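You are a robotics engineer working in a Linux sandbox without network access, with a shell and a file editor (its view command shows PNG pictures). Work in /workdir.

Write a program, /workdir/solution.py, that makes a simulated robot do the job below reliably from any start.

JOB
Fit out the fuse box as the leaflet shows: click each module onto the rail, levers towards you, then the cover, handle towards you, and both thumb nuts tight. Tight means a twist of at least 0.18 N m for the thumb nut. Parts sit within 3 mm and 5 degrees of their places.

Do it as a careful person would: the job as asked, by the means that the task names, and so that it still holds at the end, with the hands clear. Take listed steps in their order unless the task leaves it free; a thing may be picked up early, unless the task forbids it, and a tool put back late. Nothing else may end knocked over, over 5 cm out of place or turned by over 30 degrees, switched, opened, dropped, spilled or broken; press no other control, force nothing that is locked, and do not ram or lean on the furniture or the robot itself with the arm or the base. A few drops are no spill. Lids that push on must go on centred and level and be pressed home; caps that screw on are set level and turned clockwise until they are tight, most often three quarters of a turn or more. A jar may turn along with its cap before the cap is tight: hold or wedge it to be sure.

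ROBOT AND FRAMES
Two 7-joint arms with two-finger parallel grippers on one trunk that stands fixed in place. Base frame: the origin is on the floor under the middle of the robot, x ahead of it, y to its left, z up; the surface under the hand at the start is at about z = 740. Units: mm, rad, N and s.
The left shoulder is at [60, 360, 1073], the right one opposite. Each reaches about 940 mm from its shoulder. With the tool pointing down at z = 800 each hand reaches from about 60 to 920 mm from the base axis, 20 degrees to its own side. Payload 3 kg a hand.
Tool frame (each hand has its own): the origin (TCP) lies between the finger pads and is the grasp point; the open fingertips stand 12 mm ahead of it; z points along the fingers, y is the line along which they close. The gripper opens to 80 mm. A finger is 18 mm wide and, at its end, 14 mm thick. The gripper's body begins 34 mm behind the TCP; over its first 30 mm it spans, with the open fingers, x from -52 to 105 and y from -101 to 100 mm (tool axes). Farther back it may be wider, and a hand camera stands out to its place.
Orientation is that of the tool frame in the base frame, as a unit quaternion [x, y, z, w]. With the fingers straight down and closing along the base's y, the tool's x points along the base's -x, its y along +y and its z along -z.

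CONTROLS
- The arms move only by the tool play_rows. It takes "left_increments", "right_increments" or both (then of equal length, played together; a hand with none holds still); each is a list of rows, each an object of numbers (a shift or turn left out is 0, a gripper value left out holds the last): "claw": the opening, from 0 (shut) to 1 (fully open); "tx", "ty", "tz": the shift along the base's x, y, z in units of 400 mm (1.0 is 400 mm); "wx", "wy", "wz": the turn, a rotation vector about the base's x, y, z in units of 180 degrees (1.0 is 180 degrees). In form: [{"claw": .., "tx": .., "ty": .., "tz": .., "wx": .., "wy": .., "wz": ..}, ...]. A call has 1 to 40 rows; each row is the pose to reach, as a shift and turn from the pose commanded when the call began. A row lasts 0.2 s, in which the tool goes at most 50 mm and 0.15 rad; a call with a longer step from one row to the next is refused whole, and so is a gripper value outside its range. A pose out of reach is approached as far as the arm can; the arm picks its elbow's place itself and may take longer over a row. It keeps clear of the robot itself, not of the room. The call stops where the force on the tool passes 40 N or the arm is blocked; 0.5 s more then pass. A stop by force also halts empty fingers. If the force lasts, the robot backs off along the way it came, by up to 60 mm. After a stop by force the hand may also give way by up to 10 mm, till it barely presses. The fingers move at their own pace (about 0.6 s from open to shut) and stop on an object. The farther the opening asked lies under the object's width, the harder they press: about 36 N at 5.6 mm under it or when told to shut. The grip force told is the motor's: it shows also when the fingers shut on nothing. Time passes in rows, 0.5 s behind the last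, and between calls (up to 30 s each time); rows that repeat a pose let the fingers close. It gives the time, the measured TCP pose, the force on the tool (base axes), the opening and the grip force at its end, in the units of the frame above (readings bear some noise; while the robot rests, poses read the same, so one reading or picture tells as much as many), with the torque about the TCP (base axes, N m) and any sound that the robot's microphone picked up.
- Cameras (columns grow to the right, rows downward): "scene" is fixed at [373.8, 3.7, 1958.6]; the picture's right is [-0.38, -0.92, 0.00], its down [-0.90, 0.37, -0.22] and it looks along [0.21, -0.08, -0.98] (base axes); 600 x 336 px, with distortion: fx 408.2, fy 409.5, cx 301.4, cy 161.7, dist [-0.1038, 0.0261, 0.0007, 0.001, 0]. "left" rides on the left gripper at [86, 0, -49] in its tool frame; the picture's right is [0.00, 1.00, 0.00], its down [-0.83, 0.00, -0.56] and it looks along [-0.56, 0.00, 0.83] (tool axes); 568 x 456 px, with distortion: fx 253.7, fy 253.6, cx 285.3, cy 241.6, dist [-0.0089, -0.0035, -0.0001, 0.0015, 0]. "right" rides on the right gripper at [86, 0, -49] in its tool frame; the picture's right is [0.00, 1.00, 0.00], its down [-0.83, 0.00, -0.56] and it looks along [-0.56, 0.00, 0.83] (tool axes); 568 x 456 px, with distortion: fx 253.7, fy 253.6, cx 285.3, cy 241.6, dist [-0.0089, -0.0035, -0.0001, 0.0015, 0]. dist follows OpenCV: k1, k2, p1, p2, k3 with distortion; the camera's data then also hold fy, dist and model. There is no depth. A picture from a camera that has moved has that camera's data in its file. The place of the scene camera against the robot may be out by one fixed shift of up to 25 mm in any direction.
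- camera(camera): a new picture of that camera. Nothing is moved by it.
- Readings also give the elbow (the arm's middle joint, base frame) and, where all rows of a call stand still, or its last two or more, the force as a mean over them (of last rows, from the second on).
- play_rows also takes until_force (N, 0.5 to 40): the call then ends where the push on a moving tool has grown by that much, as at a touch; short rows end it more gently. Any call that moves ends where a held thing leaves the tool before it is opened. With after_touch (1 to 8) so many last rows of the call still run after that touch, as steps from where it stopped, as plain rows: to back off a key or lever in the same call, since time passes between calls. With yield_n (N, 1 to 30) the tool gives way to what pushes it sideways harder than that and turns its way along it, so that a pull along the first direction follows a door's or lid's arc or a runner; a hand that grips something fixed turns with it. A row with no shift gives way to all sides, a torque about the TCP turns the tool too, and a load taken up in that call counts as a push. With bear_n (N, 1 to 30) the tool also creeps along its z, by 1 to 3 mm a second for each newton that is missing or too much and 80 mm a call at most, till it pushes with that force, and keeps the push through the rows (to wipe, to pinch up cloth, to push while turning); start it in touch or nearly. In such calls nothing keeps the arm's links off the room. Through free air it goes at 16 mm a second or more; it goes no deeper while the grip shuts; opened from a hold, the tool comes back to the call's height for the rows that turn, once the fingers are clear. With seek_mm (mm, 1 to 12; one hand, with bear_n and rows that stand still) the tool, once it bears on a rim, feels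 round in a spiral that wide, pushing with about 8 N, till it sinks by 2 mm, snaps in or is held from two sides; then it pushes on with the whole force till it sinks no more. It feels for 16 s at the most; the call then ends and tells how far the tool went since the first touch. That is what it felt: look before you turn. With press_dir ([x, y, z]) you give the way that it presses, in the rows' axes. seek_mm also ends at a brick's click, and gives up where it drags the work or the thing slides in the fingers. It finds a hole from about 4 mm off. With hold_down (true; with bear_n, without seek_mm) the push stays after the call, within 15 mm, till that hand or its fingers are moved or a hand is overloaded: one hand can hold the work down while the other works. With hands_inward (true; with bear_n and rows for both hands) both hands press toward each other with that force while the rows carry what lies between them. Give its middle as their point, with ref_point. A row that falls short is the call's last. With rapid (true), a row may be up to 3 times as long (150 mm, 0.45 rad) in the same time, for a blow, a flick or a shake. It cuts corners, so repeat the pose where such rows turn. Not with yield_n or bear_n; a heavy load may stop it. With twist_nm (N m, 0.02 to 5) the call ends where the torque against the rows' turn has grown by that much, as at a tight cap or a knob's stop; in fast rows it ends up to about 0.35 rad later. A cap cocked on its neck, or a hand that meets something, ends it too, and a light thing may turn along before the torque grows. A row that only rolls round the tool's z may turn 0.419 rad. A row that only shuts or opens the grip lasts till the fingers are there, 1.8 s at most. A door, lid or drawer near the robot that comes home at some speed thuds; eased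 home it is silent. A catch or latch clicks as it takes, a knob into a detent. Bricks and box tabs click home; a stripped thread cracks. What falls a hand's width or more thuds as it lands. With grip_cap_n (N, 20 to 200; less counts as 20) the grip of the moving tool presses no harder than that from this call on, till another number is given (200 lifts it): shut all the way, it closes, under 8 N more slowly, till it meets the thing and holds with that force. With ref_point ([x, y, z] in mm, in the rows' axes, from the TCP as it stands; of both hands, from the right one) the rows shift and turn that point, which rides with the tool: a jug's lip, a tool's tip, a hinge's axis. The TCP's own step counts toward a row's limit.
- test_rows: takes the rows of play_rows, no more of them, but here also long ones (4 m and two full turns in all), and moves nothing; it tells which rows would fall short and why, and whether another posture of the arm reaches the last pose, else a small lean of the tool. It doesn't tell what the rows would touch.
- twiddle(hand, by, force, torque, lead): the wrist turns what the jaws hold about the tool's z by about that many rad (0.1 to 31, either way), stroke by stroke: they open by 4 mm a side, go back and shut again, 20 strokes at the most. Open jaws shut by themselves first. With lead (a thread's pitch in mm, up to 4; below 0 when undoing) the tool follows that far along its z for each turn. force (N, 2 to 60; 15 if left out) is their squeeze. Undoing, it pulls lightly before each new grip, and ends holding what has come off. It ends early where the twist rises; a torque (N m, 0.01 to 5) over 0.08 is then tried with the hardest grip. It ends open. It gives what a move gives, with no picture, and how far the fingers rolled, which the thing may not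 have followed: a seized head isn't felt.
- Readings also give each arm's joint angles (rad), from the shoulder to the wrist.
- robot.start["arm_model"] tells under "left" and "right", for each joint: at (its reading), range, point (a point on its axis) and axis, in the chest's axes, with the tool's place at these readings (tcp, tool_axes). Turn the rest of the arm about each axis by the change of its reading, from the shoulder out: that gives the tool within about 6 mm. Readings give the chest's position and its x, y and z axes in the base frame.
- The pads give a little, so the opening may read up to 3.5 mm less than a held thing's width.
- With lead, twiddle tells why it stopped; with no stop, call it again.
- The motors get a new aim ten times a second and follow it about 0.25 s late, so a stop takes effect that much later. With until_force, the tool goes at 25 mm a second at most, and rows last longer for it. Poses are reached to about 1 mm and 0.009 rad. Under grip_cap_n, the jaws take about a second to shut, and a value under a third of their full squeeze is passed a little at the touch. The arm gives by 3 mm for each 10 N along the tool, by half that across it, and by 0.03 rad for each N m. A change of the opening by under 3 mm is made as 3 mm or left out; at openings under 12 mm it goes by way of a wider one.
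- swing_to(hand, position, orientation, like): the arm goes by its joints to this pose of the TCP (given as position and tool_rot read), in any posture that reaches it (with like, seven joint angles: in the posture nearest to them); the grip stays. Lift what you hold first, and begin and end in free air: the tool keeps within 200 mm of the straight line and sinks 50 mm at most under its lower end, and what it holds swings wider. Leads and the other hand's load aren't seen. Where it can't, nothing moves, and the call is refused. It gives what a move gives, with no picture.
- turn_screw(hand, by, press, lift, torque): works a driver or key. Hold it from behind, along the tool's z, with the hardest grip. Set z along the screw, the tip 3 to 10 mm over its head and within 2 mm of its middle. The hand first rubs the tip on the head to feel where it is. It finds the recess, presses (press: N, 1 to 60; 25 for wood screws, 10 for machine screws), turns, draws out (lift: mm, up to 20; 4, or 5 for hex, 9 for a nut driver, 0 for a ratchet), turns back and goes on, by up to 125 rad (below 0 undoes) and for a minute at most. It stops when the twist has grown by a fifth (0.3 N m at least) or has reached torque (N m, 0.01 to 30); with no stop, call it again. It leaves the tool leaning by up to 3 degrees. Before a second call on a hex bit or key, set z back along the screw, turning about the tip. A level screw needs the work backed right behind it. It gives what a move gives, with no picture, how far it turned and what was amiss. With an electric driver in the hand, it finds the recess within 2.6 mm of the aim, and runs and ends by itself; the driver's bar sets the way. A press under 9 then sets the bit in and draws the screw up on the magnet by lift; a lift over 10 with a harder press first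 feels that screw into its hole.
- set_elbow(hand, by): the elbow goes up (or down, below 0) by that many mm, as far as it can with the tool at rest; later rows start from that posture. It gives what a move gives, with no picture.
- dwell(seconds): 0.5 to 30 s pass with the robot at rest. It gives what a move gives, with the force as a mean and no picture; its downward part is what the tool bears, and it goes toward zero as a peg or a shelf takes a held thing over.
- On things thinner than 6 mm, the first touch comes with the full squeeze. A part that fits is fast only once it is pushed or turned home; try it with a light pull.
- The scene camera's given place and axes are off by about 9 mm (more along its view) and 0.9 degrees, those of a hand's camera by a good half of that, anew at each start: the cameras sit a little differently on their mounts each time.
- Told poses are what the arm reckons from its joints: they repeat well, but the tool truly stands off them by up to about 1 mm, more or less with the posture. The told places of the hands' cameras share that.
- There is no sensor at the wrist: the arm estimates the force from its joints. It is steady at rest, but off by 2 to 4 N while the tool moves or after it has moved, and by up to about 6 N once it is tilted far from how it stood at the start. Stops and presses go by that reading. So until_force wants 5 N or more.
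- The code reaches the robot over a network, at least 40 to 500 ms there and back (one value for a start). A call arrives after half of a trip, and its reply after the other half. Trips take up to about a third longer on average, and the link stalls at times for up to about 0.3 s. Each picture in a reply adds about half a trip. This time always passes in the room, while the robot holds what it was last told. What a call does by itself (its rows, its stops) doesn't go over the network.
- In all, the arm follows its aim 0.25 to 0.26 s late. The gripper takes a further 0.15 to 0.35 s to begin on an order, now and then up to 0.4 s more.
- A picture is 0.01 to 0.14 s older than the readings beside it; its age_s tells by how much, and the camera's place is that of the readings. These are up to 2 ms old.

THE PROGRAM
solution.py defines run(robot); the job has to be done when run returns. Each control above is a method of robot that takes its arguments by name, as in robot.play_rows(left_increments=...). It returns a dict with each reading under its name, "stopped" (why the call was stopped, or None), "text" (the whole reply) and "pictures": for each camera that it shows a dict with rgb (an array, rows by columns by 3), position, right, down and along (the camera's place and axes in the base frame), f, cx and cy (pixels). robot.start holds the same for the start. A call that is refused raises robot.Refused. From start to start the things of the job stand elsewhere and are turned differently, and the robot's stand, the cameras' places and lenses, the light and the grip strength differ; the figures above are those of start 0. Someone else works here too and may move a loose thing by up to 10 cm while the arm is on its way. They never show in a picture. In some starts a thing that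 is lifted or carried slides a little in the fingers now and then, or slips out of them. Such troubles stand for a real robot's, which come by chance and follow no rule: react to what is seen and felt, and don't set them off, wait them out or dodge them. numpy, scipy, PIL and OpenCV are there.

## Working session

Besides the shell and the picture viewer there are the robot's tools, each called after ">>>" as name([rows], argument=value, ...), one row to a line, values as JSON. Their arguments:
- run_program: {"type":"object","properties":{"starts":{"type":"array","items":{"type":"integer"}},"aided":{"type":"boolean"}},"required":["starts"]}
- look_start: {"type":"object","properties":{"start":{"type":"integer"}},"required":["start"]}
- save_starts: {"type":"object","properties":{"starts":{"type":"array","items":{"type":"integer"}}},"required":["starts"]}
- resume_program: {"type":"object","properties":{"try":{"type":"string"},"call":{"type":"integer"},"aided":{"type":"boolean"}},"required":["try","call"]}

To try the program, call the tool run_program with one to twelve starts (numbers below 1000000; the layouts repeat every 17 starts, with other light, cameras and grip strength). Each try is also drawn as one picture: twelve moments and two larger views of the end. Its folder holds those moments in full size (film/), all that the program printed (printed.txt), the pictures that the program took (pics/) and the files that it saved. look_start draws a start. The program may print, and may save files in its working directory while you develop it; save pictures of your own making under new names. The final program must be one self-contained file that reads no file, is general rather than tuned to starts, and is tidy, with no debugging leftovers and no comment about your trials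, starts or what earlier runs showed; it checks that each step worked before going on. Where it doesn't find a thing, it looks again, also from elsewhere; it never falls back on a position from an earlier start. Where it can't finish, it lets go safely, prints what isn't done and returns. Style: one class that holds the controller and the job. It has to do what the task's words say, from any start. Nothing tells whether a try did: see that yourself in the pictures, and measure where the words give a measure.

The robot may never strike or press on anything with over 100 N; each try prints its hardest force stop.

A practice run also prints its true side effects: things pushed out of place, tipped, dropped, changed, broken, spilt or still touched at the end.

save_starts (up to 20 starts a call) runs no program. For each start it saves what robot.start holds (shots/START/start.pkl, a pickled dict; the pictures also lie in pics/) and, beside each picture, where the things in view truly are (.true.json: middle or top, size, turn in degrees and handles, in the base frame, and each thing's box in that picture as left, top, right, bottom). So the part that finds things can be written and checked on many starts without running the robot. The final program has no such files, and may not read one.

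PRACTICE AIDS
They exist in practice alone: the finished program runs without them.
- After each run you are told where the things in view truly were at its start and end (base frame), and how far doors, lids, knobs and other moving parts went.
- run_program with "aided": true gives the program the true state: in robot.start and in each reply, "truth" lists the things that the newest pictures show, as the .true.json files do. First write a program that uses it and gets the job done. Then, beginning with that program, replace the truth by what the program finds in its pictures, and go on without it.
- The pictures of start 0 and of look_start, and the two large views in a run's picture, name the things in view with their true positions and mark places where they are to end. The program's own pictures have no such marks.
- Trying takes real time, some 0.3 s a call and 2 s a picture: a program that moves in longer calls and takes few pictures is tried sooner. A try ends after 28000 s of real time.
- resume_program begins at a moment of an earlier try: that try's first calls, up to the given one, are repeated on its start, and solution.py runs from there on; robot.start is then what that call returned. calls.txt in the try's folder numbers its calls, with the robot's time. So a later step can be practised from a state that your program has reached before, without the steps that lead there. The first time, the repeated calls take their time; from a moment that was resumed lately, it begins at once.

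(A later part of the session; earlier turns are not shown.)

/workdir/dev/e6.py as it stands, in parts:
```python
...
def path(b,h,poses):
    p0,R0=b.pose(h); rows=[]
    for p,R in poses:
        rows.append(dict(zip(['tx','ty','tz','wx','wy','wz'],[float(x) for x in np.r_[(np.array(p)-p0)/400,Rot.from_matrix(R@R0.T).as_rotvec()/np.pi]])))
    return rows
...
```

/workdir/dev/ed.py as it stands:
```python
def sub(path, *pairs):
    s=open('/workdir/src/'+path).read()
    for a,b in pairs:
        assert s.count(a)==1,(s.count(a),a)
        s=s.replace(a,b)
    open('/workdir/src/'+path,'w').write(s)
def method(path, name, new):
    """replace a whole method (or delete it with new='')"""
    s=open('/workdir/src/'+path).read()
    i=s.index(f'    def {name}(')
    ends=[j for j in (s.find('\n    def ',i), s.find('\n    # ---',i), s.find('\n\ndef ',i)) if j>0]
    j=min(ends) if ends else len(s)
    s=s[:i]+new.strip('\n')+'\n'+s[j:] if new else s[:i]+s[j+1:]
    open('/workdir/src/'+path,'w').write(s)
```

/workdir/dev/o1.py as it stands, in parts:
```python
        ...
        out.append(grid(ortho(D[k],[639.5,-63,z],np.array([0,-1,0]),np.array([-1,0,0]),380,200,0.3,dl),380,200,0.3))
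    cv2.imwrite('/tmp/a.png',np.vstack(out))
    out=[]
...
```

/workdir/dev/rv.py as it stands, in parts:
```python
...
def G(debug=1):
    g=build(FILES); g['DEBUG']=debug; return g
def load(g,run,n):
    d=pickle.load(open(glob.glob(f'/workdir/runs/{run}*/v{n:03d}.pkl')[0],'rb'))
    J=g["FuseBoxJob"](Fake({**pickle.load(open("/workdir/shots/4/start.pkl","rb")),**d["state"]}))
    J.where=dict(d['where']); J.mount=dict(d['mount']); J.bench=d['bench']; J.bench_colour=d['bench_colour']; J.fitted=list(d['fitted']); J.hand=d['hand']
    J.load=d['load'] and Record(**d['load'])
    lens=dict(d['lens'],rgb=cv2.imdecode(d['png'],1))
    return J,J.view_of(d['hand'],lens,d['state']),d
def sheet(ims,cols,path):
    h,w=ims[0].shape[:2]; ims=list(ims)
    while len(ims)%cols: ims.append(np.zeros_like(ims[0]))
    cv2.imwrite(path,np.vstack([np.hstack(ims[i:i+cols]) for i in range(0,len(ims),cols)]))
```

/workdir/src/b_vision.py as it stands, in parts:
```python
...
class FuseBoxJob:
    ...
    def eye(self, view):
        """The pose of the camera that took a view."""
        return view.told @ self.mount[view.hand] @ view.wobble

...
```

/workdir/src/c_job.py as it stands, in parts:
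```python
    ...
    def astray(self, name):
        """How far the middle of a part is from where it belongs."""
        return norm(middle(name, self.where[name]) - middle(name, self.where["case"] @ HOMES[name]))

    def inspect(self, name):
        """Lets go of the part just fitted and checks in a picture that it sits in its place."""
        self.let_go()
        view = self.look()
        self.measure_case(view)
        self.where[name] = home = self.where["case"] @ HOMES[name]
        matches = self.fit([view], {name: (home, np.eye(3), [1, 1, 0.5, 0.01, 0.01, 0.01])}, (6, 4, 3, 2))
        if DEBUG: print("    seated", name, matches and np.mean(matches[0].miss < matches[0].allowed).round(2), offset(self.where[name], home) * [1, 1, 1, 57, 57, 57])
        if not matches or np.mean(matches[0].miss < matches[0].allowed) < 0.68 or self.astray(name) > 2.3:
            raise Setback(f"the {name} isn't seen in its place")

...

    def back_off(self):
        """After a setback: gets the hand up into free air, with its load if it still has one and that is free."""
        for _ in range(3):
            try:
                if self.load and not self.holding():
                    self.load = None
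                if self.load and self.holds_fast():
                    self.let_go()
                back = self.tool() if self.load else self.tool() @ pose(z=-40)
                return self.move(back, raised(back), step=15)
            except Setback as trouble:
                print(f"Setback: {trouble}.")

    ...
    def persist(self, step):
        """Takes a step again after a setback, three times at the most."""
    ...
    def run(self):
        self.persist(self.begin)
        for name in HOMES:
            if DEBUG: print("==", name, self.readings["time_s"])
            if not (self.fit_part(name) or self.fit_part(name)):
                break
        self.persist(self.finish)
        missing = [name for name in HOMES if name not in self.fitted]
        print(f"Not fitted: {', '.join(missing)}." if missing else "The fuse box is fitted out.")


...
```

```bash
cd /workdir; cat dev/rv.py; ls shots | head -40; python3 - <<'EOF'
import json,glob
f=sorted(glob.glob('/workdir/shots/*/pics/*.true.json'))
print(len(f)); 
d=json.load(open(f[0])); print(str(d)[:1500])
EOF
```

```text
"""restore a job from a vNNN dump"""
import sys,pickle,numpy as np,cv2,glob
from off import *
from types import SimpleNamespace as Record
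FILES=['a_head.py','b_vision.py','c_job.py']
def G(debug=1):
    g=build(FILES); g['DEBUG']=debug; return g
def load(g,run,n):
    d=pickle.load(open(glob.glob(f'/workdir/runs/{run}*/v{n:03d}.pkl')[0],'rb'))
    J=g["FuseBoxJob"](Fake({**pickle.load(open("/workdir/shots/4/start.pkl","rb")),**d["state"]}))
    J.where=dict(d['where']); J.mount=dict(d['mount']); J.bench=d['bench']; J.bench_colour=d['bench_colour']; J.fitted=list(d['fitted']); J.hand=d['hand']
    J.load=d['load'] and Record(**d['load'])
    lens=dict(d['lens'],rgb=cv2.imdecode(d['png'],1))
    return J,J.view_of(d['hand'],lens,d['state']),d
def sheet(ims,cols,path):
    h,w=ims[0].shape[:2]; ims=list(ims)
    while len(ims)%cols: ims.append(np.zeros_like(ims[0]))
    cv2.imwrite(path,np.vstack([np.hstack(ims[i:i+cols]) for i in range(0,len(ims),cols)]))
0
1
10
11
12
13
14
15
16
2
3
4
5
6
7
8
9
51
{'time_s': 0.0, 'things': [{'name': 'fuse box case', 'centre': [675.0, -170.0, 779.0], 'size': [360.0, 184.0, 79.0], 'yaw': -90.0, 'tilt': 0, 'foot_top_z': [740.0, 819.0], 'box': [-23, 191, 150, 313]}, {'name': 'fuse box cover', 'centre': [715.0, -539.0, 755.0], 'size': [329.0, 153.0, 30.0], 'yaw': -92.0, 'tilt': 0, 'foot_top_z': [740.0, 770.0]}, {'name': 'red isolator', 'centre': [733.0, 70.0, 784.0], 'size': [35.0, 80.0, 75.0], 'yaw': -90.0, 'tilt': 0, 'foot_top_z': [746.0, 822.0], 'box': [146, 265, 192, 320]}, {'name': 'grey trip switch', 'centre': [853.0, 278.0, 758.0], 'size': [35.0, 80.0, 75.0], 'yaw': 43.0, 'tilt': 90, 'foot_top_z': [740.0, 775.0], 'box': [284, 308, 334, 354]}, {'name': 'black breaker', 'centre': [617.0, 145.0, 784.0], 'size': [17.0, 80.0, 75.0], 'yaw': -90.0, 'tilt': 0, 'foot_top_z': [746.0, 822.0], 'box': [189, 192, 222, 259]}, {'name': 'purple breaker', 'centre': [733.0, 123.0, 784.0], 'size':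 [17.0, 80.0, 75.0], 'yaw': -90.0, 'tilt': 0, 'foot_top_z': [746.0, 822.0], 'box': [191, 265, 219, 320]}, {'name': 'blue breaker', 'centre': [617.0, 61.0, 784.0], 'size': [17.0, 80.0, 75.0], 'yaw': -90.0, 'tilt': 0, 'foot_top_z': [746.0, 822.0], 'box': [115, 192, 163, 258]}, {'name': 'orange breaker', 'centre': [617.0, 229.0, 784.0], 'size': [17.0, 80.0, 75.0], 'yaw': -90.0, 'tilt': 0, 'foot_top_z': [746.0, 822.0], 'box': [265, 191, 281, 258]}, {'name': 'yellow breaker', 'centre': [733.0, 167.0, 784.0], 'size': [17.0, 80.0, 75.0], 'yaw': -90.0, 'tilt': 0, 'foot
```

```bash
cd /workdir/dev; export OMP_NUM_THREADS=1 OPENBLAS_NUM_THREADS=1; cat > lf.py <<'EOF'
from rv import *
g=G(0); ims=[]
for run in ['023_start126','023_start127','023_start134','023_start135','020_start119','020_start121','020_start128','019_start106']:
    J0,_,_=load(g,run,20 if run!='023_start127' else 45)
    L=J0.where['leaflet']; best=None
    for n in range(1,15):
        J,v,d=load(g,run,n); J.mount=J0.mount
        c=g['carry'](L,[[0,210,306],[0,-210,306],[0,-210,0],[0,210,0]])
        p=g['project'](v.lens,g['carry'](np.linalg.inv(J.eye(v)),c))
        ok=((p>-30)&(p<[598,486])).all()
        a=cv2.contourArea(p.astype(np.float32))*(1 if ok else 0.01)
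        if best is None or a>best[0]: best=(a,p,v)
    a,p,v=best
    H=cv2.getPerspectiveTransform(p.astype(np.float32),np.float32([[0,0],[480,0],[480,350],[0,350]]))
    im=cv2.warpPerspective(np.asarray(v.lens['rgb'])[...,::-1].copy(),H,(480,350),flags=cv2.INTER_CUBIC)
    cv2.putText(im,run,(5,345),0,0.5,(0,0,255),1); ims.append(im)
sheet(ims,4,'/tmp/a.png')
EOF
python3 lf.py
```

```text
(no output)
```

View /tmp/a.png

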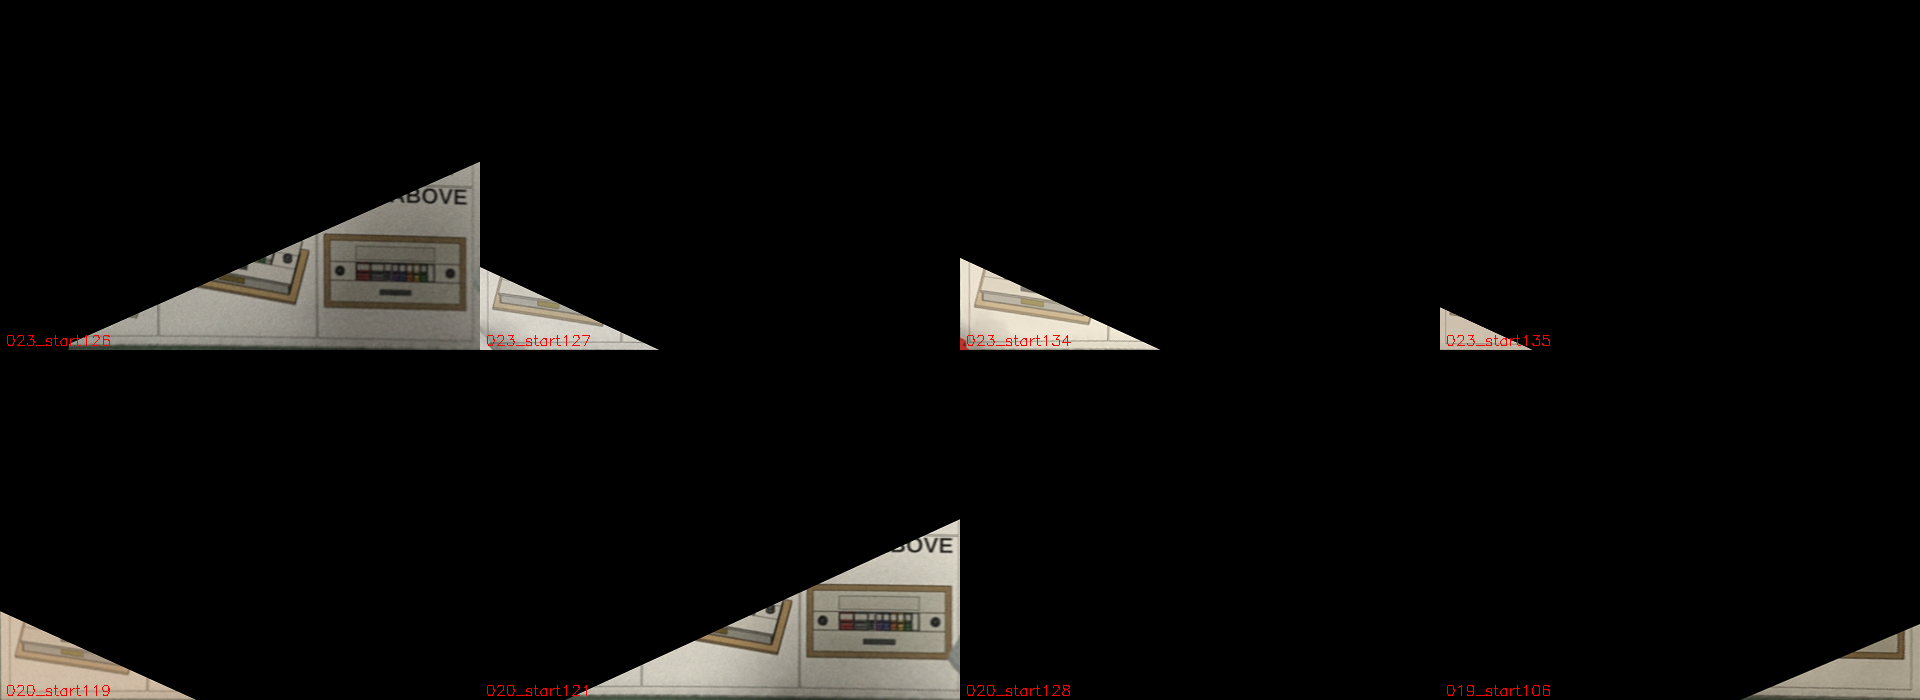

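```bash
cd /workdir/dev; export OMP_NUM_THREADS=1 OPENBLAS_NUM_THREADS=1; cat > lf.py <<'EOF'
from rv import *
g=G(0); ims=[]
for run in ['023_start126','023_start127','023_start134','023_start135','020_start119','020_start121','020_start128','019_start106']:
    J0,_,_=load(g,run,20 if run!='023_start127' else 45)
    L=J0.where['leaflet']
    vv,uu=np.mgrid[:350,:480]
    P=g['carry'](L,np.c_[0*uu.ravel(),210-uu.ravel()*420/480,306-vv.ravel()*306/350])
    out=np.zeros((350*480,3),np.uint8); best=np.zeros(350*480)
    for n in range(1,15):
        J,v,d=load(g,run,n); J.mount=J0.mount
        eye=J.eye(v); S=g['carry'](np.linalg.inv(eye),P); p=g['project'](v.lens,S)
        ok=(S[:,2]>30)&(p>1).all(1)&(p<[566,330]).all(1)
        ray=eye[:3,3]-P; dist=np.linalg.norm(ray,axis=1)
        q=ok*np.maximum(-(ray@L[:3,0])/dist,0)/dist**2
        im=cv2.remap(np.asarray(v.lens['rgb'])[...,::-1].copy(),p.reshape(350,480,2).astype(np.float32),None,cv2.INTER_CUBIC).reshape(-1,3)
        m=q>best; out[m]=im[m]; best[m]=q[m]
    im=out.reshape(350,480,3).copy()
    cv2.putText(im,run,(5,345),0,0.5,(0,0,255),1); ims.append(im)
sheet(ims,4,'/tmp/a.png')
EOF
python3 lf.py
```

```text
(no output)
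```

View /tmp/a.png

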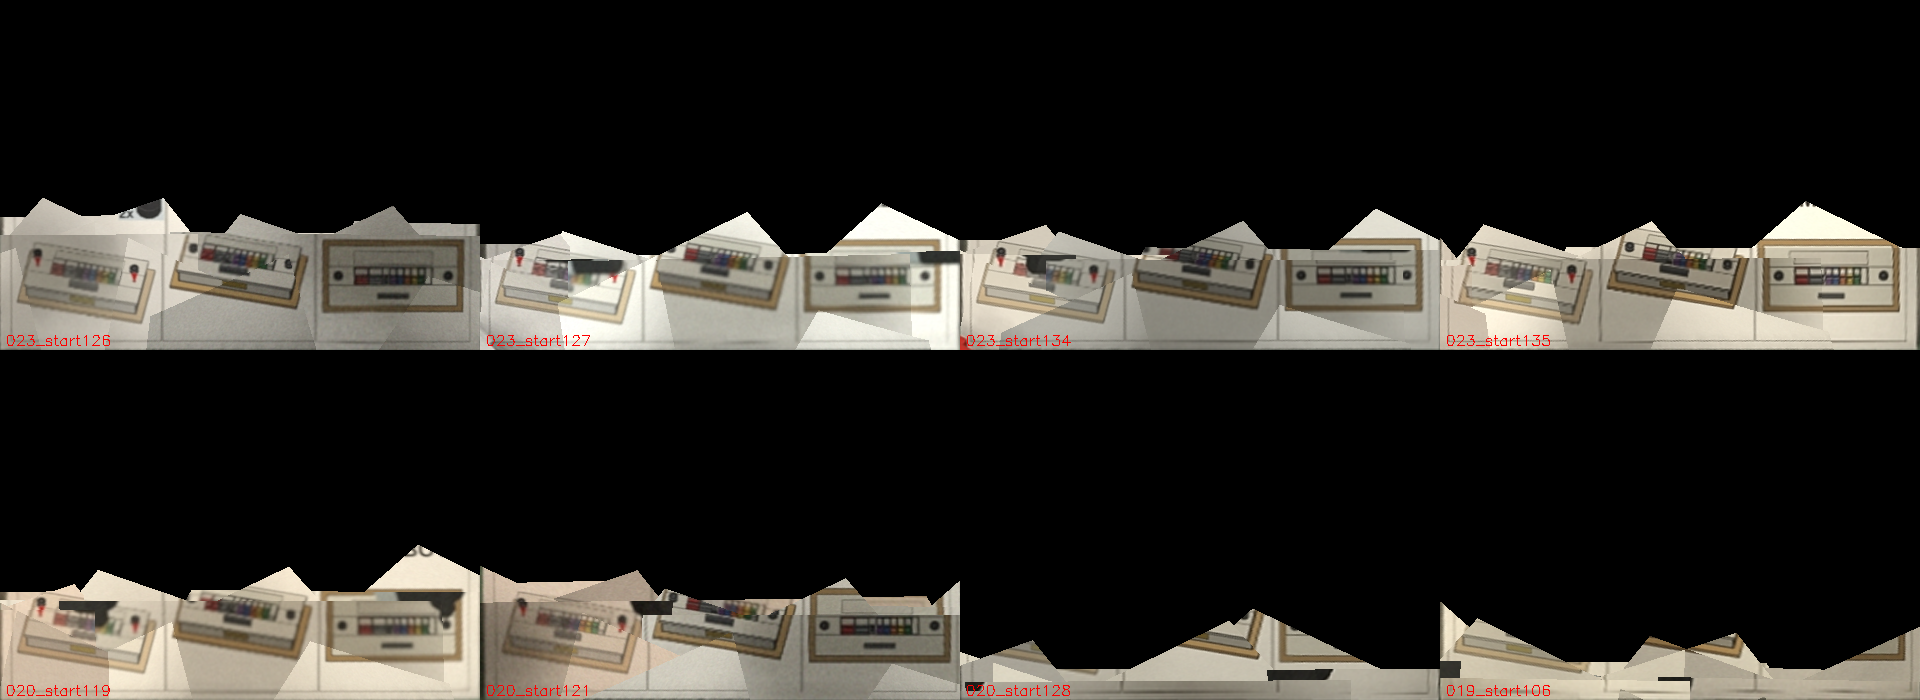

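```bash
cd /workdir; ls -la pics | head -30; ls runs/002_start1 runs/003_start0 runs/004_start7 | head -80; ls /tmp/*.png dev/*.png 2>/dev/null | head -40
```

```text
total 8
drwxr-xr-x 2 agent agent 4096 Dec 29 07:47 .
drwxr-xr-x 8 agent agent 4096 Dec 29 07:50 ..
runs/002_start1:
pics

runs/003_start0:
calls.txt
film.png
p001_right.pkl
p002_right.pkl
p003_right.pkl
p004_right.pkl
p005_right.pkl
p006_right.pkl
p007_right.pkl
p008_right.pkl
p009_right.pkl
p010_right.pkl
p011_right.pkl
p012_right.pkl
p013_left.pkl
p014_left.pkl
p015_left.pkl
p016_left.pkl
printed.txt
solution.py

runs/004_start7:
calls.txt
film.png
p001_case_right.pkl
p002_case_right.pkl
p003_case_right.pkl
p004_case_right.pkl
p005_case_right.pkl
p006_case_right.pkl
p007_case_right.pkl
p008_case_right.pkl
p009_case_right.pkl
p010_case_right.pkl
p011_cover_right.pkl
p012_cover_right.pkl
p013_cover_right.pkl
p014_cover_right.pkl
p015_nut_right.pkl
p016_nut_right.pkl
p017_nut_right.pkl
p018_case_left.pkl
p019_case_left.pkl
p020_case_left.pkl
p021_case_left.pkl
p022_case_left.pkl
p023_holder_left.pkl
p024_holder_left.pkl
p025_holder_left.pkl
p026_holder_left.pkl
p027_holder_left.pkl
p028_holder_left.pkl
p029_holder_left.pkl
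p030_blank_left.pkl
p031_blank_left.pkl
p032_blank_left.pkl
p033_blank_left.pkl
p034_blank_left.pkl
p035_blank_left.pkl
p036_blank_left.pkl
p037_grey_left.pkl
p038_grey_left.pkl
p039_grey_left.pkl
p040_grey_left.pkl
p041_grey_left.pkl
p042_grey_left.pkl
p043_grey_left.pkl
p044_red_left.pkl
p045_red_left.pkl
p046_red_left.pkl
p047_red_left.pkl
p048_red_left.pkl
p049_red_left.pkl
p050_red_left.pkl
p051_hand.pkl
p052_hand.pkl
/tmp/a.png
/tmp/b.png
/tmp/c.png
/tmp/n4_31.png
/tmp/n4_45.png
/tmp/o.png
```

```bash
cd /workdir; python3 - <<'EOF'
import pickle,glob,numpy as np,cv2
ims=[]
for f in sorted(glob.glob('runs/003_start0/p*.pkl')):
    d=pickle.load(open(f,'rb'))
    def find(x):
        if isinstance(x,np.ndarray) and x.ndim==3: return x
        if isinstance(x,dict):
            for v in x.values():
                r=find(v)
                if r is not None: return r
        if isinstance(x,(list,tuple)):
            for v in x:
                r=find(v)
                if r is not None: return r
    im=find(d); 
    if im is not None: ims.append(cv2.resize(im[...,::-1],(426,342)))
print(len(ims))
cv2.imwrite('/tmp/a.png',np.vstack([np.hstack(ims[i:i+4]) for i in range(0,16,4)]))
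EOF
```

```text
16
```

View /tmp/a.png

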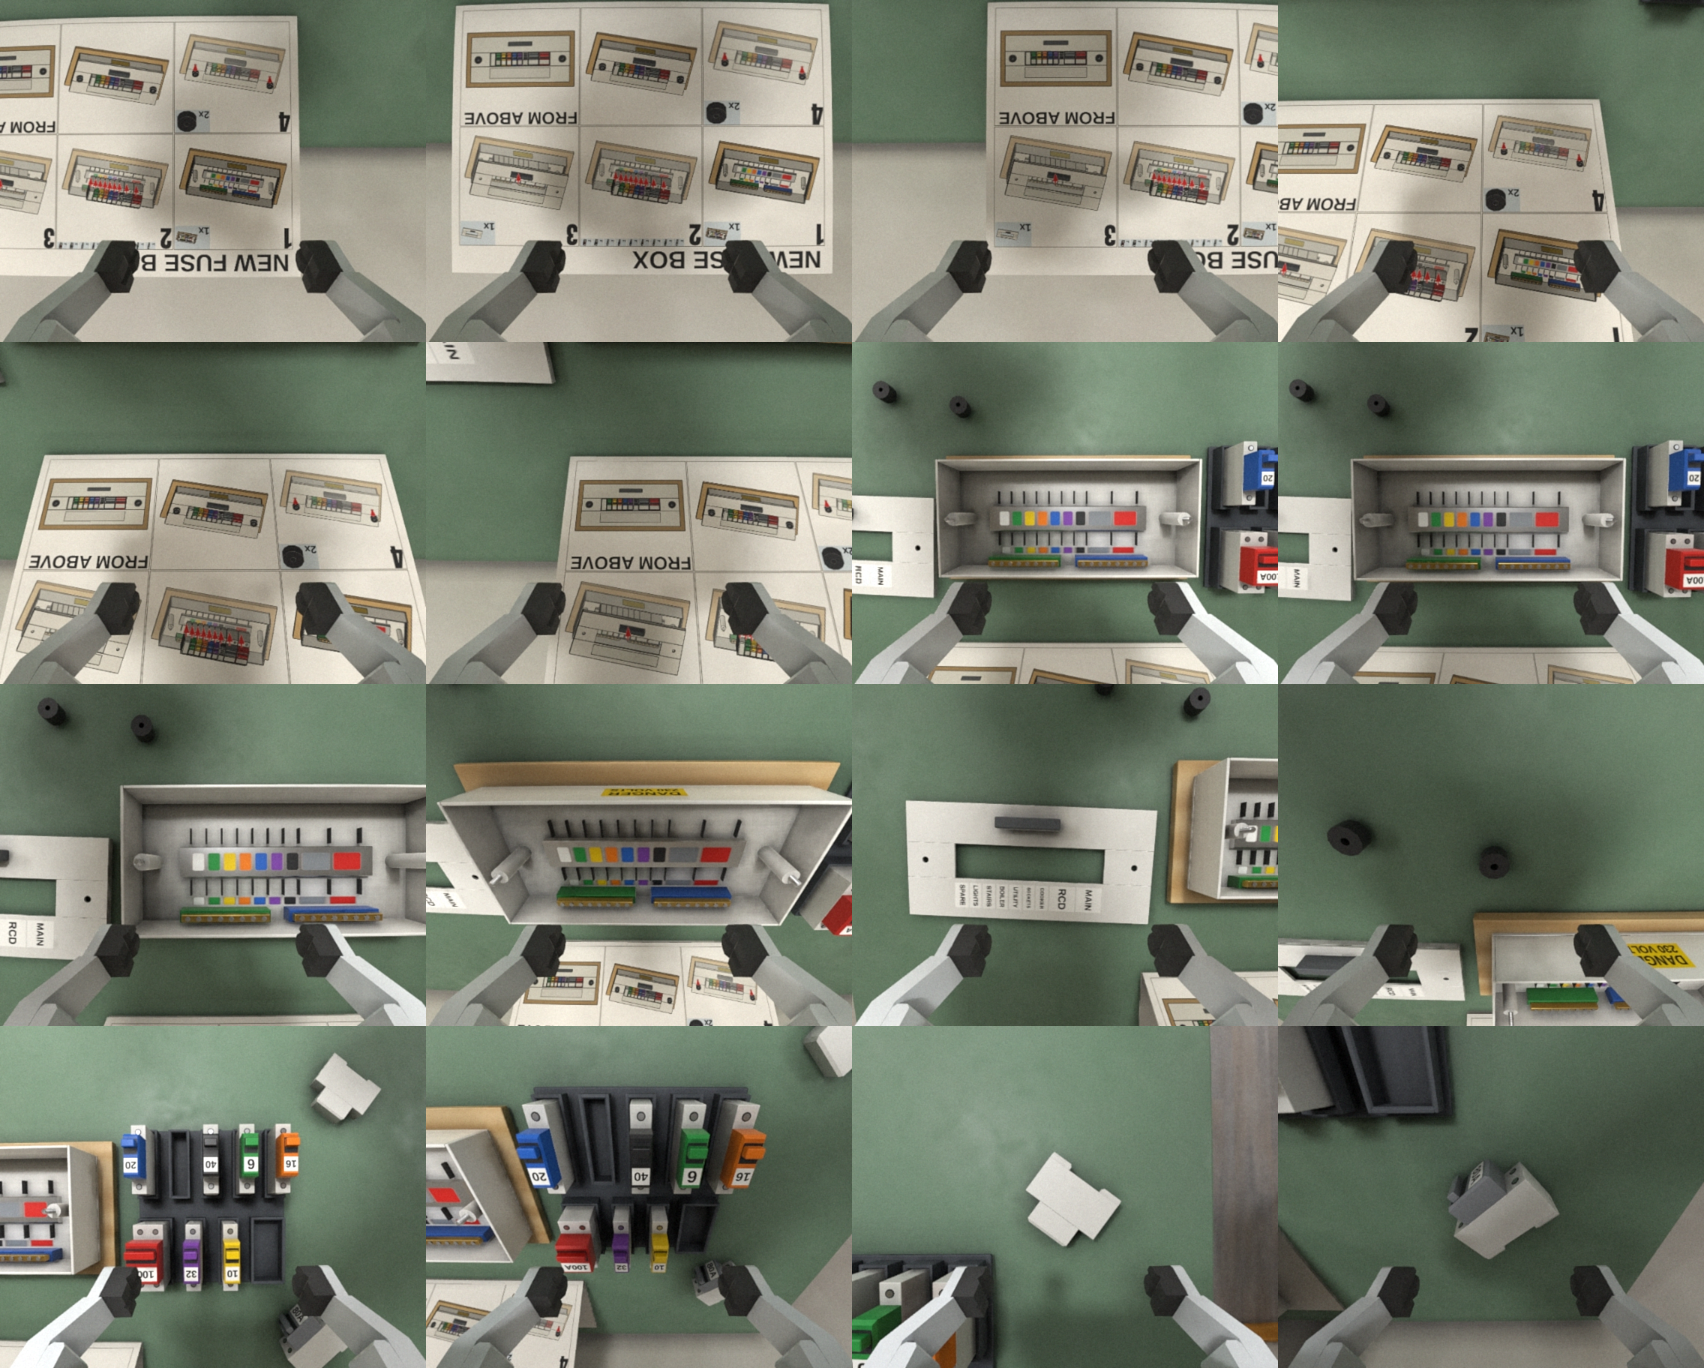

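```bash
cd /workdir; cat > /tmp/e.py <<'EOF'
import sys; sys.path.insert(0,'/workdir/dev')
from ed import *
sub('c_job.py',
('''        if not matches or np.mean(matches[0].miss < matches[0].allowed) < 0.68 or self.astray(name) > 2.3:
''','''        least = 0.45 if name == "blank" else 0.68  # white on white shows few edges
        if not matches or np.mean(matches[0].miss < matches[0].allowed) < least or self.astray(name) > 2.3:
'''))
EOF
python3 /tmp/e.py; head -c 1500 runs/023_start135/calls.txt; ./mkfinal.sh; wc -l solution.py; awk 'length>120' solution.py; grep -n "DEBUG\|print(" solution.py; python3 -m pyflakes solution.py 2>&1 | head; cat dev/dry.py | head -120
```

```text
1 2.5 s swing_to
2 5.1 s swing_to
3 5.4 s camera
4 8.9 s swing_to
5 9.2 s camera
6 12.0 s swing_to
7 12.4 s camera
8 16.2 s swing_to
9 16.6 s camera
10 19.5 s swing_to
11 19.8 s camera
12 23.1 s swing_to
13 23.4 s camera
14 25.7 s swing_to
15 26.1 s camera
16 29.0 s swing_to
17 31.6 s swing_to
18 31.9 s camera
19 34.8 s swing_to
20 35.1 s camera
21 37.0 s swing_to
22 37.3 s camera
23 41.1 s swing_to
24 41.5 s camera
25 44.3 s swing_to
26 44.7 s camera
27 47.9 s swing_to
28 48.3 s camera
29 51.2 s swing_to
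30 51.5 s camera
31 84.3 s swing_to
32 85.8 s play_rows
33 89.2 s swing_to
34 89.5 s test_rows
35 89.8 s camera
36 91.6 s play_rows
37 92.0 s camera
38 95.2 s play_rows
39 97.4 s play_rows
40 99.0 s play_rows
41 100.5 s play_rows
42 103.2 s swing_to
43 103.5 s test_rows
44 104.8 s play_rows
45 105.8 s play_rows
46 106.2 s camera
47 111.4 s play_rows
48 111.8 s camera
49 113.4 s play_rows
50 114.7 s play_rows
51 115.9 s play_rows
52 117.2 s play_rows
53 118.4 s play_rows
54 119.7 s play_rows
55 120.9 s play_rows
56 122.2 s play_rows
57 123.5 s play_rows
58 124.7 s play_rows
59 126.4 s play_rows
60 128.0 s play_rows
61 128.3 s camera
62 130.9 s play_rows
63 133.4 s swing_to
64 133.8 s test_rows
65 134.1 s camera
66 136.6 s play_rows
67 137.0 s camera
68 140.4 s play_rows
69 142.6 s play_rows
70 144.2 s play_rows
71 145.7 s play_rows
72 148.2 s swing_to
73 148.6 s test_rows
74 149.6 s play_rows
75 150.7 s play_rows
76 151.0 s camera
77 156.1 s play_rows
78 156.4 s camera
79 1581759 solution.py
1668:                print(f"Setback: {trouble}.")
1705:                print(f"Setback: {trouble}.")
1733:                print(f"Setback: {trouble}.")
1755:        print(f"Not fitted: {', '.join(missing)}." if missing else "The fuse box is fitted out.")
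python3.13: No module named pyflakes
# kinematic dry run of the whole job with a fake robot and no vision
from off import *
g=build(['a_head.py','b_vision.py','c_job.py','debug.py']); globals().update({k:v for k,v in g.items() if not k.startswith('__')})
import os; g['DEBUG']=int(os.environ.get('D',0))
class Dry:
    class Refused(Exception): pass
    def __init__(s,k):
        s.start=pickle.load(open(f'/workdir/shots/{k%17}/start.pkl','rb')); s.st={a:b for a,b in s.start.items() if a!='pictures'}
        s.arms={h:arm_of(s.start,h) for h in SIDE}; s.log=[]; s.width=None; s.tw=0
    def tool(s,h): return frame(Rotation.from_quat(s.st[h+'_tool_rot']).as_matrix(),s.st[h+'_position'])
    def put(s,h,T,q):
        s.st[h+'_position']=T[:3,3].copy(); s.st[h+'_tool_rot']=Rotation.from_matrix(T[:3,:3]).as_quat(); s.st[h+'_joint angles']=q
    def play_rows(s,**kw):
        h='left' if 'left_increments' in kw else 'right'; T0=s.tool(h); s.st['text']='snap'; s.st['stopped']=None
        rows=kw[h+'_increments']; r=rows[-1]
        T=nudged(T0,np.array([r[k] for k in('tx','ty','tz')])*400,np.array([r[k] for k in('wx','wy','wz')])*np.pi)
        if 'until_force' in kw and s.J.load and s.J.load.name not in NUTS: T=nudged(T,UP*max(0,TABLE-lowest(s.J.load.name,T@inv(s.J.load.grip))))
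        if 'bear_n' in kw and s.J.load and s.J.load.name in NUTS and len(rows)==6: T=nudged(T,3.3*UP)
        q,c=solve_arm(s.arms[h],T,np.array([s.st[h+'_joint angles']]))
        if np.isinf(c[0]): s.log.append(f'SHORT{T[:3,3].round()}')
        s.put(h,T,q[0]); s.st['time_s']+=0.2*len(rows)+0.8
        if 'claw' in r: s.st[h+'_grip_width']=r['claw']*80 or s.width
        return dict(s.st)
    def swing_to(s,hand,position,orientation,like):
        T=linkage(s.arms[hand],np.linspace(s.st[hand+'_joint angles'],like,20))[0]
        if s.J.load and lean_of(T).max()>8 and sum(norm(offset(a,b)[3:]) for a,b in zip(T,T[1:]))>3: s.log.append('REFUSED'); raise s.Refused('no way')
        s.st['stopped']=None
        s.st['time_s']+=3.5; s.put(hand,frame(Rotation.from_quat(orientation).as_matrix(),position),np.array(like)); return dict(s.st)
    def dwell(s,**kw): return dict(s.st)
    def test_rows(s,**kw): return {'text':''}
    def twiddle(s,**kw): return {**s.st,'stopped':'torque asked for'}
class J_(FuseBoxJob):
    def look(s): return None
    def survey(s,n): s.unsure=False; return True
    def lies_as_noted(s,n): return True
    def measure_grip(s,v): pass
    def measure_case(s,v): pass
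    def has_slid(s): return False
    def fit(s,*a): return [Record(bold=np.ones(100),miss=np.zeros(100),allowed=1)]
    def run_down(s): return True
    def pick(s,name,grasp):
        s.robot.width=grasp.width; a=s.where[name]@grasp.grip; s.robot.log.append(f"{name[:3]}:{s.hand[0]}{grasp.width}/{lean_of(a):.0f}"); super().pick(name,grasp)
    def drag(s,name): s.robot.log.append('DRAG'); return super().drag(name)
    def swing(s,end,angles,splits=3):
        if splits<3: s.robot.log.append('via')
        super().swing(end,angles,splits)
if __name__=='__main__':
  for k in map(int,sys.argv[1:]):
    R=Dry(k); J=R.J=J_(R); J.where,J.mount,J.bench,J.bench_colour=pickle.load(open(f'/tmp/est{k}.pkl','rb')); t0=time.time()
    J.run()
    print(k%17,'cpu',round(time.time()-t0),'sim',round(R.st['time_s']),' '.join(R.log),flush=True)
```

```bash
cd /workdir; cat > /tmp/e.py <<'EOF'
import sys; sys.path.insert(0,'/workdir/dev')
from ed import *
s=open('/workdir/src/c_job.py').read()
assert s.count('print(f"Setback: {trouble}.")')==3
s=s.replace('print(f"Setback: {trouble}.")','self.report(f"Setback: {trouble}")')
open('/workdir/src/c_job.py','w').write(s)
sub('c_job.py',
('''    def back_off(self):
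''','''    def report(self, news):
        print(f"[{self.readings['time_s']:.0f} s] {news}.")

    def back_off(self):
'''),
('''                break
        self.persist(self.finish)
''','''                break
            self.report(f"Fitted: {name}")
        self.persist(self.finish)
'''),
('''        print(f"Not fitted: {', '.join(missing)}." if missing else "The fuse box is fitted out.")
''','''        self.report(f"Not fitted: {', '.join(missing)}" if missing else "The fuse box is fitted out")
'''))
EOF
python3 /tmp/e.py; export OMP_NUM_THREADS=1 OPENBLAS_NUM_THREADS=1; timeout 500 python3 dev/dry.py 20 2>&1 | tail -16; ./mkfinal.sh; awk 'length>120' solution.py; tail -45 solution.py; md5sum solution.py; cp -r src /workdir/dev/src_024
```

```text
[66 s] Fitted: black.
[130 s] Fitted: purple.
[160 s] Fitted: blue.
[224 s] Fitted: orange.
[288 s] Fitted: yellow.
[351 s] Fitted: green.
[411 s] Fitted: blank.
[479 s] Fitted: grey.
[513 s] Fitted: red.
[545 s] Fitted: cover.
[607 s] Fitted: first nut.
[643 s] Fitted: second nut.
[647 s] The fuse box is fitted out.
3 cpu 23 sim 647 bla:l45/1 bla:r45/0 pur:l45/1 pur:r45/0 blu:r45/12 ora:l45/1 ora:r45/0 yel:l45/2 yel:r45/0 gre:l45/1 gre:r45/0 bla:r45/13 via via bla:r45/0 gre:l45/52 via via gre:r45/0 red:l45/1 cov:r14/0 fir:r25/0 fir:l25/0 sec:r25/0
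                return False
            gaps = {other: self.room(MODELS[name], self.where[name], [other])[0]
                    for other in self.loose(name) if other not in cleared}
            if min(gaps.values(), default=np.inf) > 80:
                return False
            nearest = min(gaps, key=gaps.get)
            cleared.add(nearest)
            if not self.bring(nearest, only_aside=True) and self.load:
                return False
        return True

    def persist(self, step):
        """Takes a step again after a setback, three times at the most."""
        for _ in range(3):
            try:
                return step()
            except Setback as trouble:
                self.report(f"Setback: {trouble}")
                self.back_off()

    def begin(self):
        """Gets the hands out of each other's way and looks for all the parts."""
        for hand in SIDE:
            self.use(hand)
        self.survey(["case", *HOMES])

    def finish(self):
        """Puts down what is still held and takes the hand clear."""
        if self.load:
            self.lay_down()
        self.park()

    def run(self):
        self.persist(self.begin)
        for name in HOMES:
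            if not (self.fit_part(name) or self.fit_part(name)):
                break
            self.report(f"Fitted: {name}")
        self.persist(self.finish)
        missing = [name for name in HOMES if name not in self.fitted]
        self.report(f"Not fitted: {', '.join(missing)}" if missing else "The fuse box is fitted out")


def run(robot):
    FuseBoxJob(robot).run()
280d4dd8a4e7fb4f067fb175c235fc4b  solution.py
```

>>> run_program(starts=[207,215,217,218])

```text
start 207: the program ran to its end; ended at 1365 s after 629 calls; force stops 2, the hardest at 40 N; side effects: none; picture: runs/024_start207/film.png
truly, at the start (base frame, mm): fuse box case middle [745.0, -99.0, 779.0], turned -90.0 degrees; fuse box cover middle [808.0, -471.0, 755.0], turned -91.0 degrees; red isolator middle [798.0, 146.0, 784.0], turned -88.0 degrees; grey trip switch middle [569.0, 389.0, 758.0], turned 94.0 degrees; black breaker middle [680.0, 217.0, 784.0], turned -88.0 degrees; purple breaker middle [797.0, 199.0, 784.0], turned -88.0 degrees; blue breaker middle [683.0, 133.0, 784.0], turned -88.0 degrees; orange breaker middle [678.0, 301.0, 784.0], turned -88.0 degrees; yellow breaker middle [795.0, 243.0, 784.0], turned -88.0 degrees; green breaker middle [679.0, 259.0, 784.0], turned -88.0 degrees; blank module middle [503.0, 19.0, 749.0], turned 106.0 degrees; thumb nut middle [524.0, -338.0, 748.0], turned 1.0 degrees; thumb nut middle [593.0, -372.0, 748.0], turned -45.0 degrees; breaker holder middle [738.0, 219.0, 752.0], turned -88.0 degrees
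truly, at the end (base frame, mm): fuse box case middle [745.0, -99.0, 779.0], turned -90.0 degrees; fuse box cover middle [745.0, -100.0, 814.0], turned -90.0 degrees; red isolator middle [745.0, -18.0, 797.0], turned -90.0 degrees; grey trip switch middle [745.0, -54.0, 797.0], turned -90.0 degrees; black breaker middle [745.0, -81.0, 797.0], turned -90.0 degrees; purple breaker middle [745.0, -99.0, 797.0], turned -90.0 degrees; blue breaker middle [745.0, -117.0, 797.0], turned -90.0 degrees; orange breaker middle [745.0, -135.0, 797.0], turned -90.0 degrees; yellow breaker middle [745.0, -153.0, 797.0], turned -90.0 degrees; green breaker middle [745.0, -171.0, 797.0], turned -90.0 degrees; blank module middle [745.0, -189.0, 793.0], turned 90.0 degrees; thumb nut middle [745.0, -239.0, 817.0], turned -52.0 degrees; thumb nut middle [745.0, 41.0, 817.0], turned -36.0 degrees
[138 s] Fitted: black.
[211 s] Fitted: purple.
[248 s] Fitted: blue.
[317 s] Fitted: orange.
[388 s] Fitted: yellow.
[461 s] Fitted: green.
[524 s] Fitted: blank.
[596 s] Fitted: grey.
[614 s] Setback: the red has slipped out.
[702 s] Fitted: red.
[737 s] Fitted: cover.
[753 s] Setback: the first nut has slipped out.
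[1051 s] Fitted: first nut.
[1360 s] Fitted: second nut.
[1365 s] The fuse box is fitted out.

start 215: the program ran to its end; ended at 1287 s after 530 calls; force stops 0; side effects: none; picture: runs/024_start215/film.png
truly, at the start (base frame, mm): fuse box case middle [745.0, -28.0, 779.0], turned -90.0 degrees; fuse box cover middle [844.0, -482.0, 755.0], turned -90.0 degrees; red isolator middle [794.0, 228.0, 784.0], turned -81.0 degrees; grey trip switch middle [667.0, 509.0, 758.0], turned -15.0 degrees; black breaker middle [668.0, 284.0, 784.0], turned -81.0 degrees; purple breaker middle [786.0, 280.0, 784.0], turned -81.0 degrees; blue breaker middle [681.0, 201.0, 784.0], turned -81.0 degrees; orange breaker middle [655.0, 367.0, 784.0], turned -81.0 degrees; yellow breaker middle [779.0, 324.0, 784.0], turned -81.0 degrees; green breaker middle [662.0, 326.0, 784.0], turned -81.0 degrees; blank module middle [458.0, 194.0, 749.0], turned 123.0 degrees; thumb nut middle [554.0, -236.0, 748.0], turned -105.0 degrees; thumb nut middle [656.0, -339.0, 748.0], turned 36.0 degrees; breaker holder middle [725.0, 293.0, 752.0], turned -81.0 degrees
truly, at the end (base frame, mm): fuse box case middle [745.0, -28.0, 779.0], turned -90.0 degrees; fuse box cover middle [746.0, -30.0, 814.0], turned -90.0 degrees; red isolator middle [745.0, 52.0, 797.0], turned -90.0 degrees; grey trip switch middle [745.0, 16.0, 797.0], turned -90.0 degrees; black breaker middle [746.0, -10.0, 797.0], turned -90.0 degrees; purple breaker middle [745.0, -28.0, 797.0], turned -90.0 degrees; blue breaker middle [745.0, -46.0, 797.0], turned -90.0 degrees; orange breaker middle [745.0, -64.0, 797.0], turned -90.0 degrees; yellow breaker middle [745.0, -82.0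, 797.0], turned -90.0 degrees; green breaker middle [745.0, -100.0, 797.0], turned -90.0 degrees; blank module middle [745.0, -118.0, 793.0], turned 90.0 degrees; thumb nut middle [745.0, -168.0, 817.0], turned 83.0 degrees; thumb nut middle [745.0, 112.0, 817.0], turned 70.0 degrees
[120 s] Fitted: black.
[161 s] Fitted: purple.
[238 s] Fitted: blue.
[319 s] Fitted: orange.
[405 s] Fitted: yellow.
[493 s] Fitted: green.
[571 s] Fitted: blank.
[661 s] Fitted: grey.
[700 s] Fitted: red.
[739 s] Fitted: cover.
[1027 s] Fitted: first nut.
[1281 s] Fitted: second nut.
[1287 s] The fuse box is fitted out.

start 217: the program ran to its end; ended at 1079 s after 459 calls; force stops 3, the hardest at 40 N; side effects: none; picture: runs/024_start217/film.png
truly, at the start (base frame, mm): fuse box case middle [675.0, -28.0, 779.0], turned -90.0 degrees; fuse box cover middle [708.0, -416.0, 755.0], turned -93.0 degrees; red isolator middle [742.0, 238.0, 784.0], turned -82.0 degrees; grey trip switch middle [912.0, 413.0, 758.0], turned -28.0 degrees; black breaker middle [617.0, 296.0, 784.0], turned -82.0 degrees; purple breaker middle [735.0, 290.0, 784.0], turned -82.0 degrees; blue breaker middle [629.0, 212.0, 784.0], turned -82.0 degrees; orange breaker middle [605.0, 379.0, 784.0], turned -82.0 degrees; yellow breaker middle [729.0, 334.0, 784.0], turned -82.0 degrees; green breaker middle [611.0, 337.0, 784.0], turned -82.0 degrees; blank module middle [395.0, 229.0, 749.0], turned -40.0 degrees; thumb nut middle [527.0, -231.0, 748.0], turned -104.0 degrees; thumb nut middle [439.0, -266.0, 748.0], turned 164.0 degrees; breaker holder middle [674.0, 304.0, 752.0], turned -82.0 degrees
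truly, at the end (base frame, mm): fuse box case middle [674.0, -29.0, 779.0], turned -90.0 degrees; fuse box cover middle [674.0, -30.0, 814.0], turned -90.0 degrees; red isolator middle [674.0, 53.0, 797.0], turned -90.0 degrees; grey trip switch middle [674.0, 16.0, 797.0], turned -90.0 degrees; black breaker middle [674.0, -11.0, 797.0], turned -90.0 degrees; purple breaker middle [674.0, -29.0, 797.0], turned -90.0 degrees; blue breaker middle [674.0, -47.0, 797.0], turned -90.0 degrees; orange breaker middle [674.0, -65.0, 797.0], turned -90.0 degrees; yellow breaker middle [674.0, -83.0, 797.0], turned -90.0 degrees; green breaker middle [674.0, -101.0, 797.0], turned -90.0 degrees; blank module middle [674.0, -119.0, 793.0], turned 90.0 degrees; thumb nut middle [675.0, 111.0, 817.0], turned -12.0 degrees; thumb nut middle [673.0, -169.0, 817.0], turned -40.0 degrees
[104 s] Fitted: black.
[138 s] Fitted: purple.
[173 s] Fitted: blue.
[208 s] Fitted: orange.
[244 s] Fitted: yellow.
[278 s] Fitted: green.
[377 s] Fitted: blank.
[449 s] Fitted: grey.
[479 s] Fitted: red.
[513 s] Fitted: cover.
[749 s] Fitted: first nut.
[1075 s] Fitted: second nut.
[1079 s] The fuse box is fitted out.

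start 218: the program ran to its end; ended at 1570 s after 676 calls; force stops 1, the hardest at 40 N; side effects: none; picture: runs/024_start218/film.png
truly, at the start (base frame, mm): fuse box case middle [781.0, -64.0, 779.0], turned -90.0 degrees; fuse box cover middle [876.0, -511.0, 755.0], turned -168.0 degrees; red isolator middle [599.0, 138.0, 758.0], turned 173.0 degrees; grey trip switch middle [839.0, 326.0, 784.0], turned -90.0 degrees; black breaker middle [723.0, 251.0, 784.0], turned -90.0 degrees; purple breaker middle [839.0, 229.0, 784.0], turned -90.0 degrees; blue breaker middle [723.0, 167.0, 784.0], turned -90.0 degrees; orange breaker middle [723.0, 335.0, 784.0], turned -90.0 degrees; yellow breaker middle [839.0, 273.0, 784.0], turned -90.0 degrees; green breaker middle [723.0, 293.0, 784.0], turned -90.0 degrees; blank module middle [842.0, 453.0, 749.0], turned -127.0 degrees; thumb nut middle [700.0, -346.0, 748.0], turned -91.0 degrees; thumb nut middle [533.0, -341.0, 748.0], turned -92.0 degrees; breaker holder middle [781.0, 251.0, 752.0], turned -90.0 degrees
truly, at the end (base frame, mm): fuse box case middle [780.0, -64.0, 779.0], turned -90.0 degrees; fuse box cover middle [780.0, -63.0, 814.0], turned -90.0 degrees; red isolator middle [780.0, 17.0, 797.0], turned -90.0 degrees; grey trip switch middle [780.0, -19.0, 797.0], turned -90.0 degrees; black breaker middle [780.0, -46.0, 797.0], turned -90.0 degrees; purple breaker middle [780.0, -64.0, 797.0], turned -90.0 degrees; blue breaker middle [780.0, -82.0, 797.0], turned -90.0 degrees; orange breaker middle [780.0, -100.0, 797.0], turned -90.0 degrees; yellow breaker middle [780.0, -118.0, 797.0], turned -90.0 degrees; green breaker middle [780.0, -136.0, 797.0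], turned -90.0 degrees; blank module middle [780.0, -154.0, 793.0], turned 90.0 degrees; thumb nut middle [780.0, 76.0, 817.0], turned 70.0 degrees; thumb nut middle [780.0, -204.0, 817.0], turned 55.0 degrees
[151 s] Fitted: black.
[244 s] Fitted: purple.
[331 s] Fitted: blue.
[421 s] Fitted: orange.
[506 s] Fitted: yellow.
[594 s] Fitted: green.
[723 s] Fitted: blank.
[772 s] Fitted: grey.
[887 s] Fitted: red.
[929 s] Fitted: cover.
[986 s] Setback: the first nut has slipped out.
[1310 s] Fitted: first nut.
[1564 s] Fitted: second nut.
[1570 s] The fuse box is fitted out.
```

```bash
cd /workdir; md5sum solution.py; ls runs | tail -5; ls runs/024_start215; ls runs/024_start215/pics | tail -4
```

```text
280d4dd8a4e7fb4f067fb175c235fc4b  solution.py
023_start135
024_start207
024_start215
024_start217
024_start218
calls.txt
film
film.png
pics
printed.txt
solution.py
559_right.json
559_right.png
584_right.json
584_right.png
```

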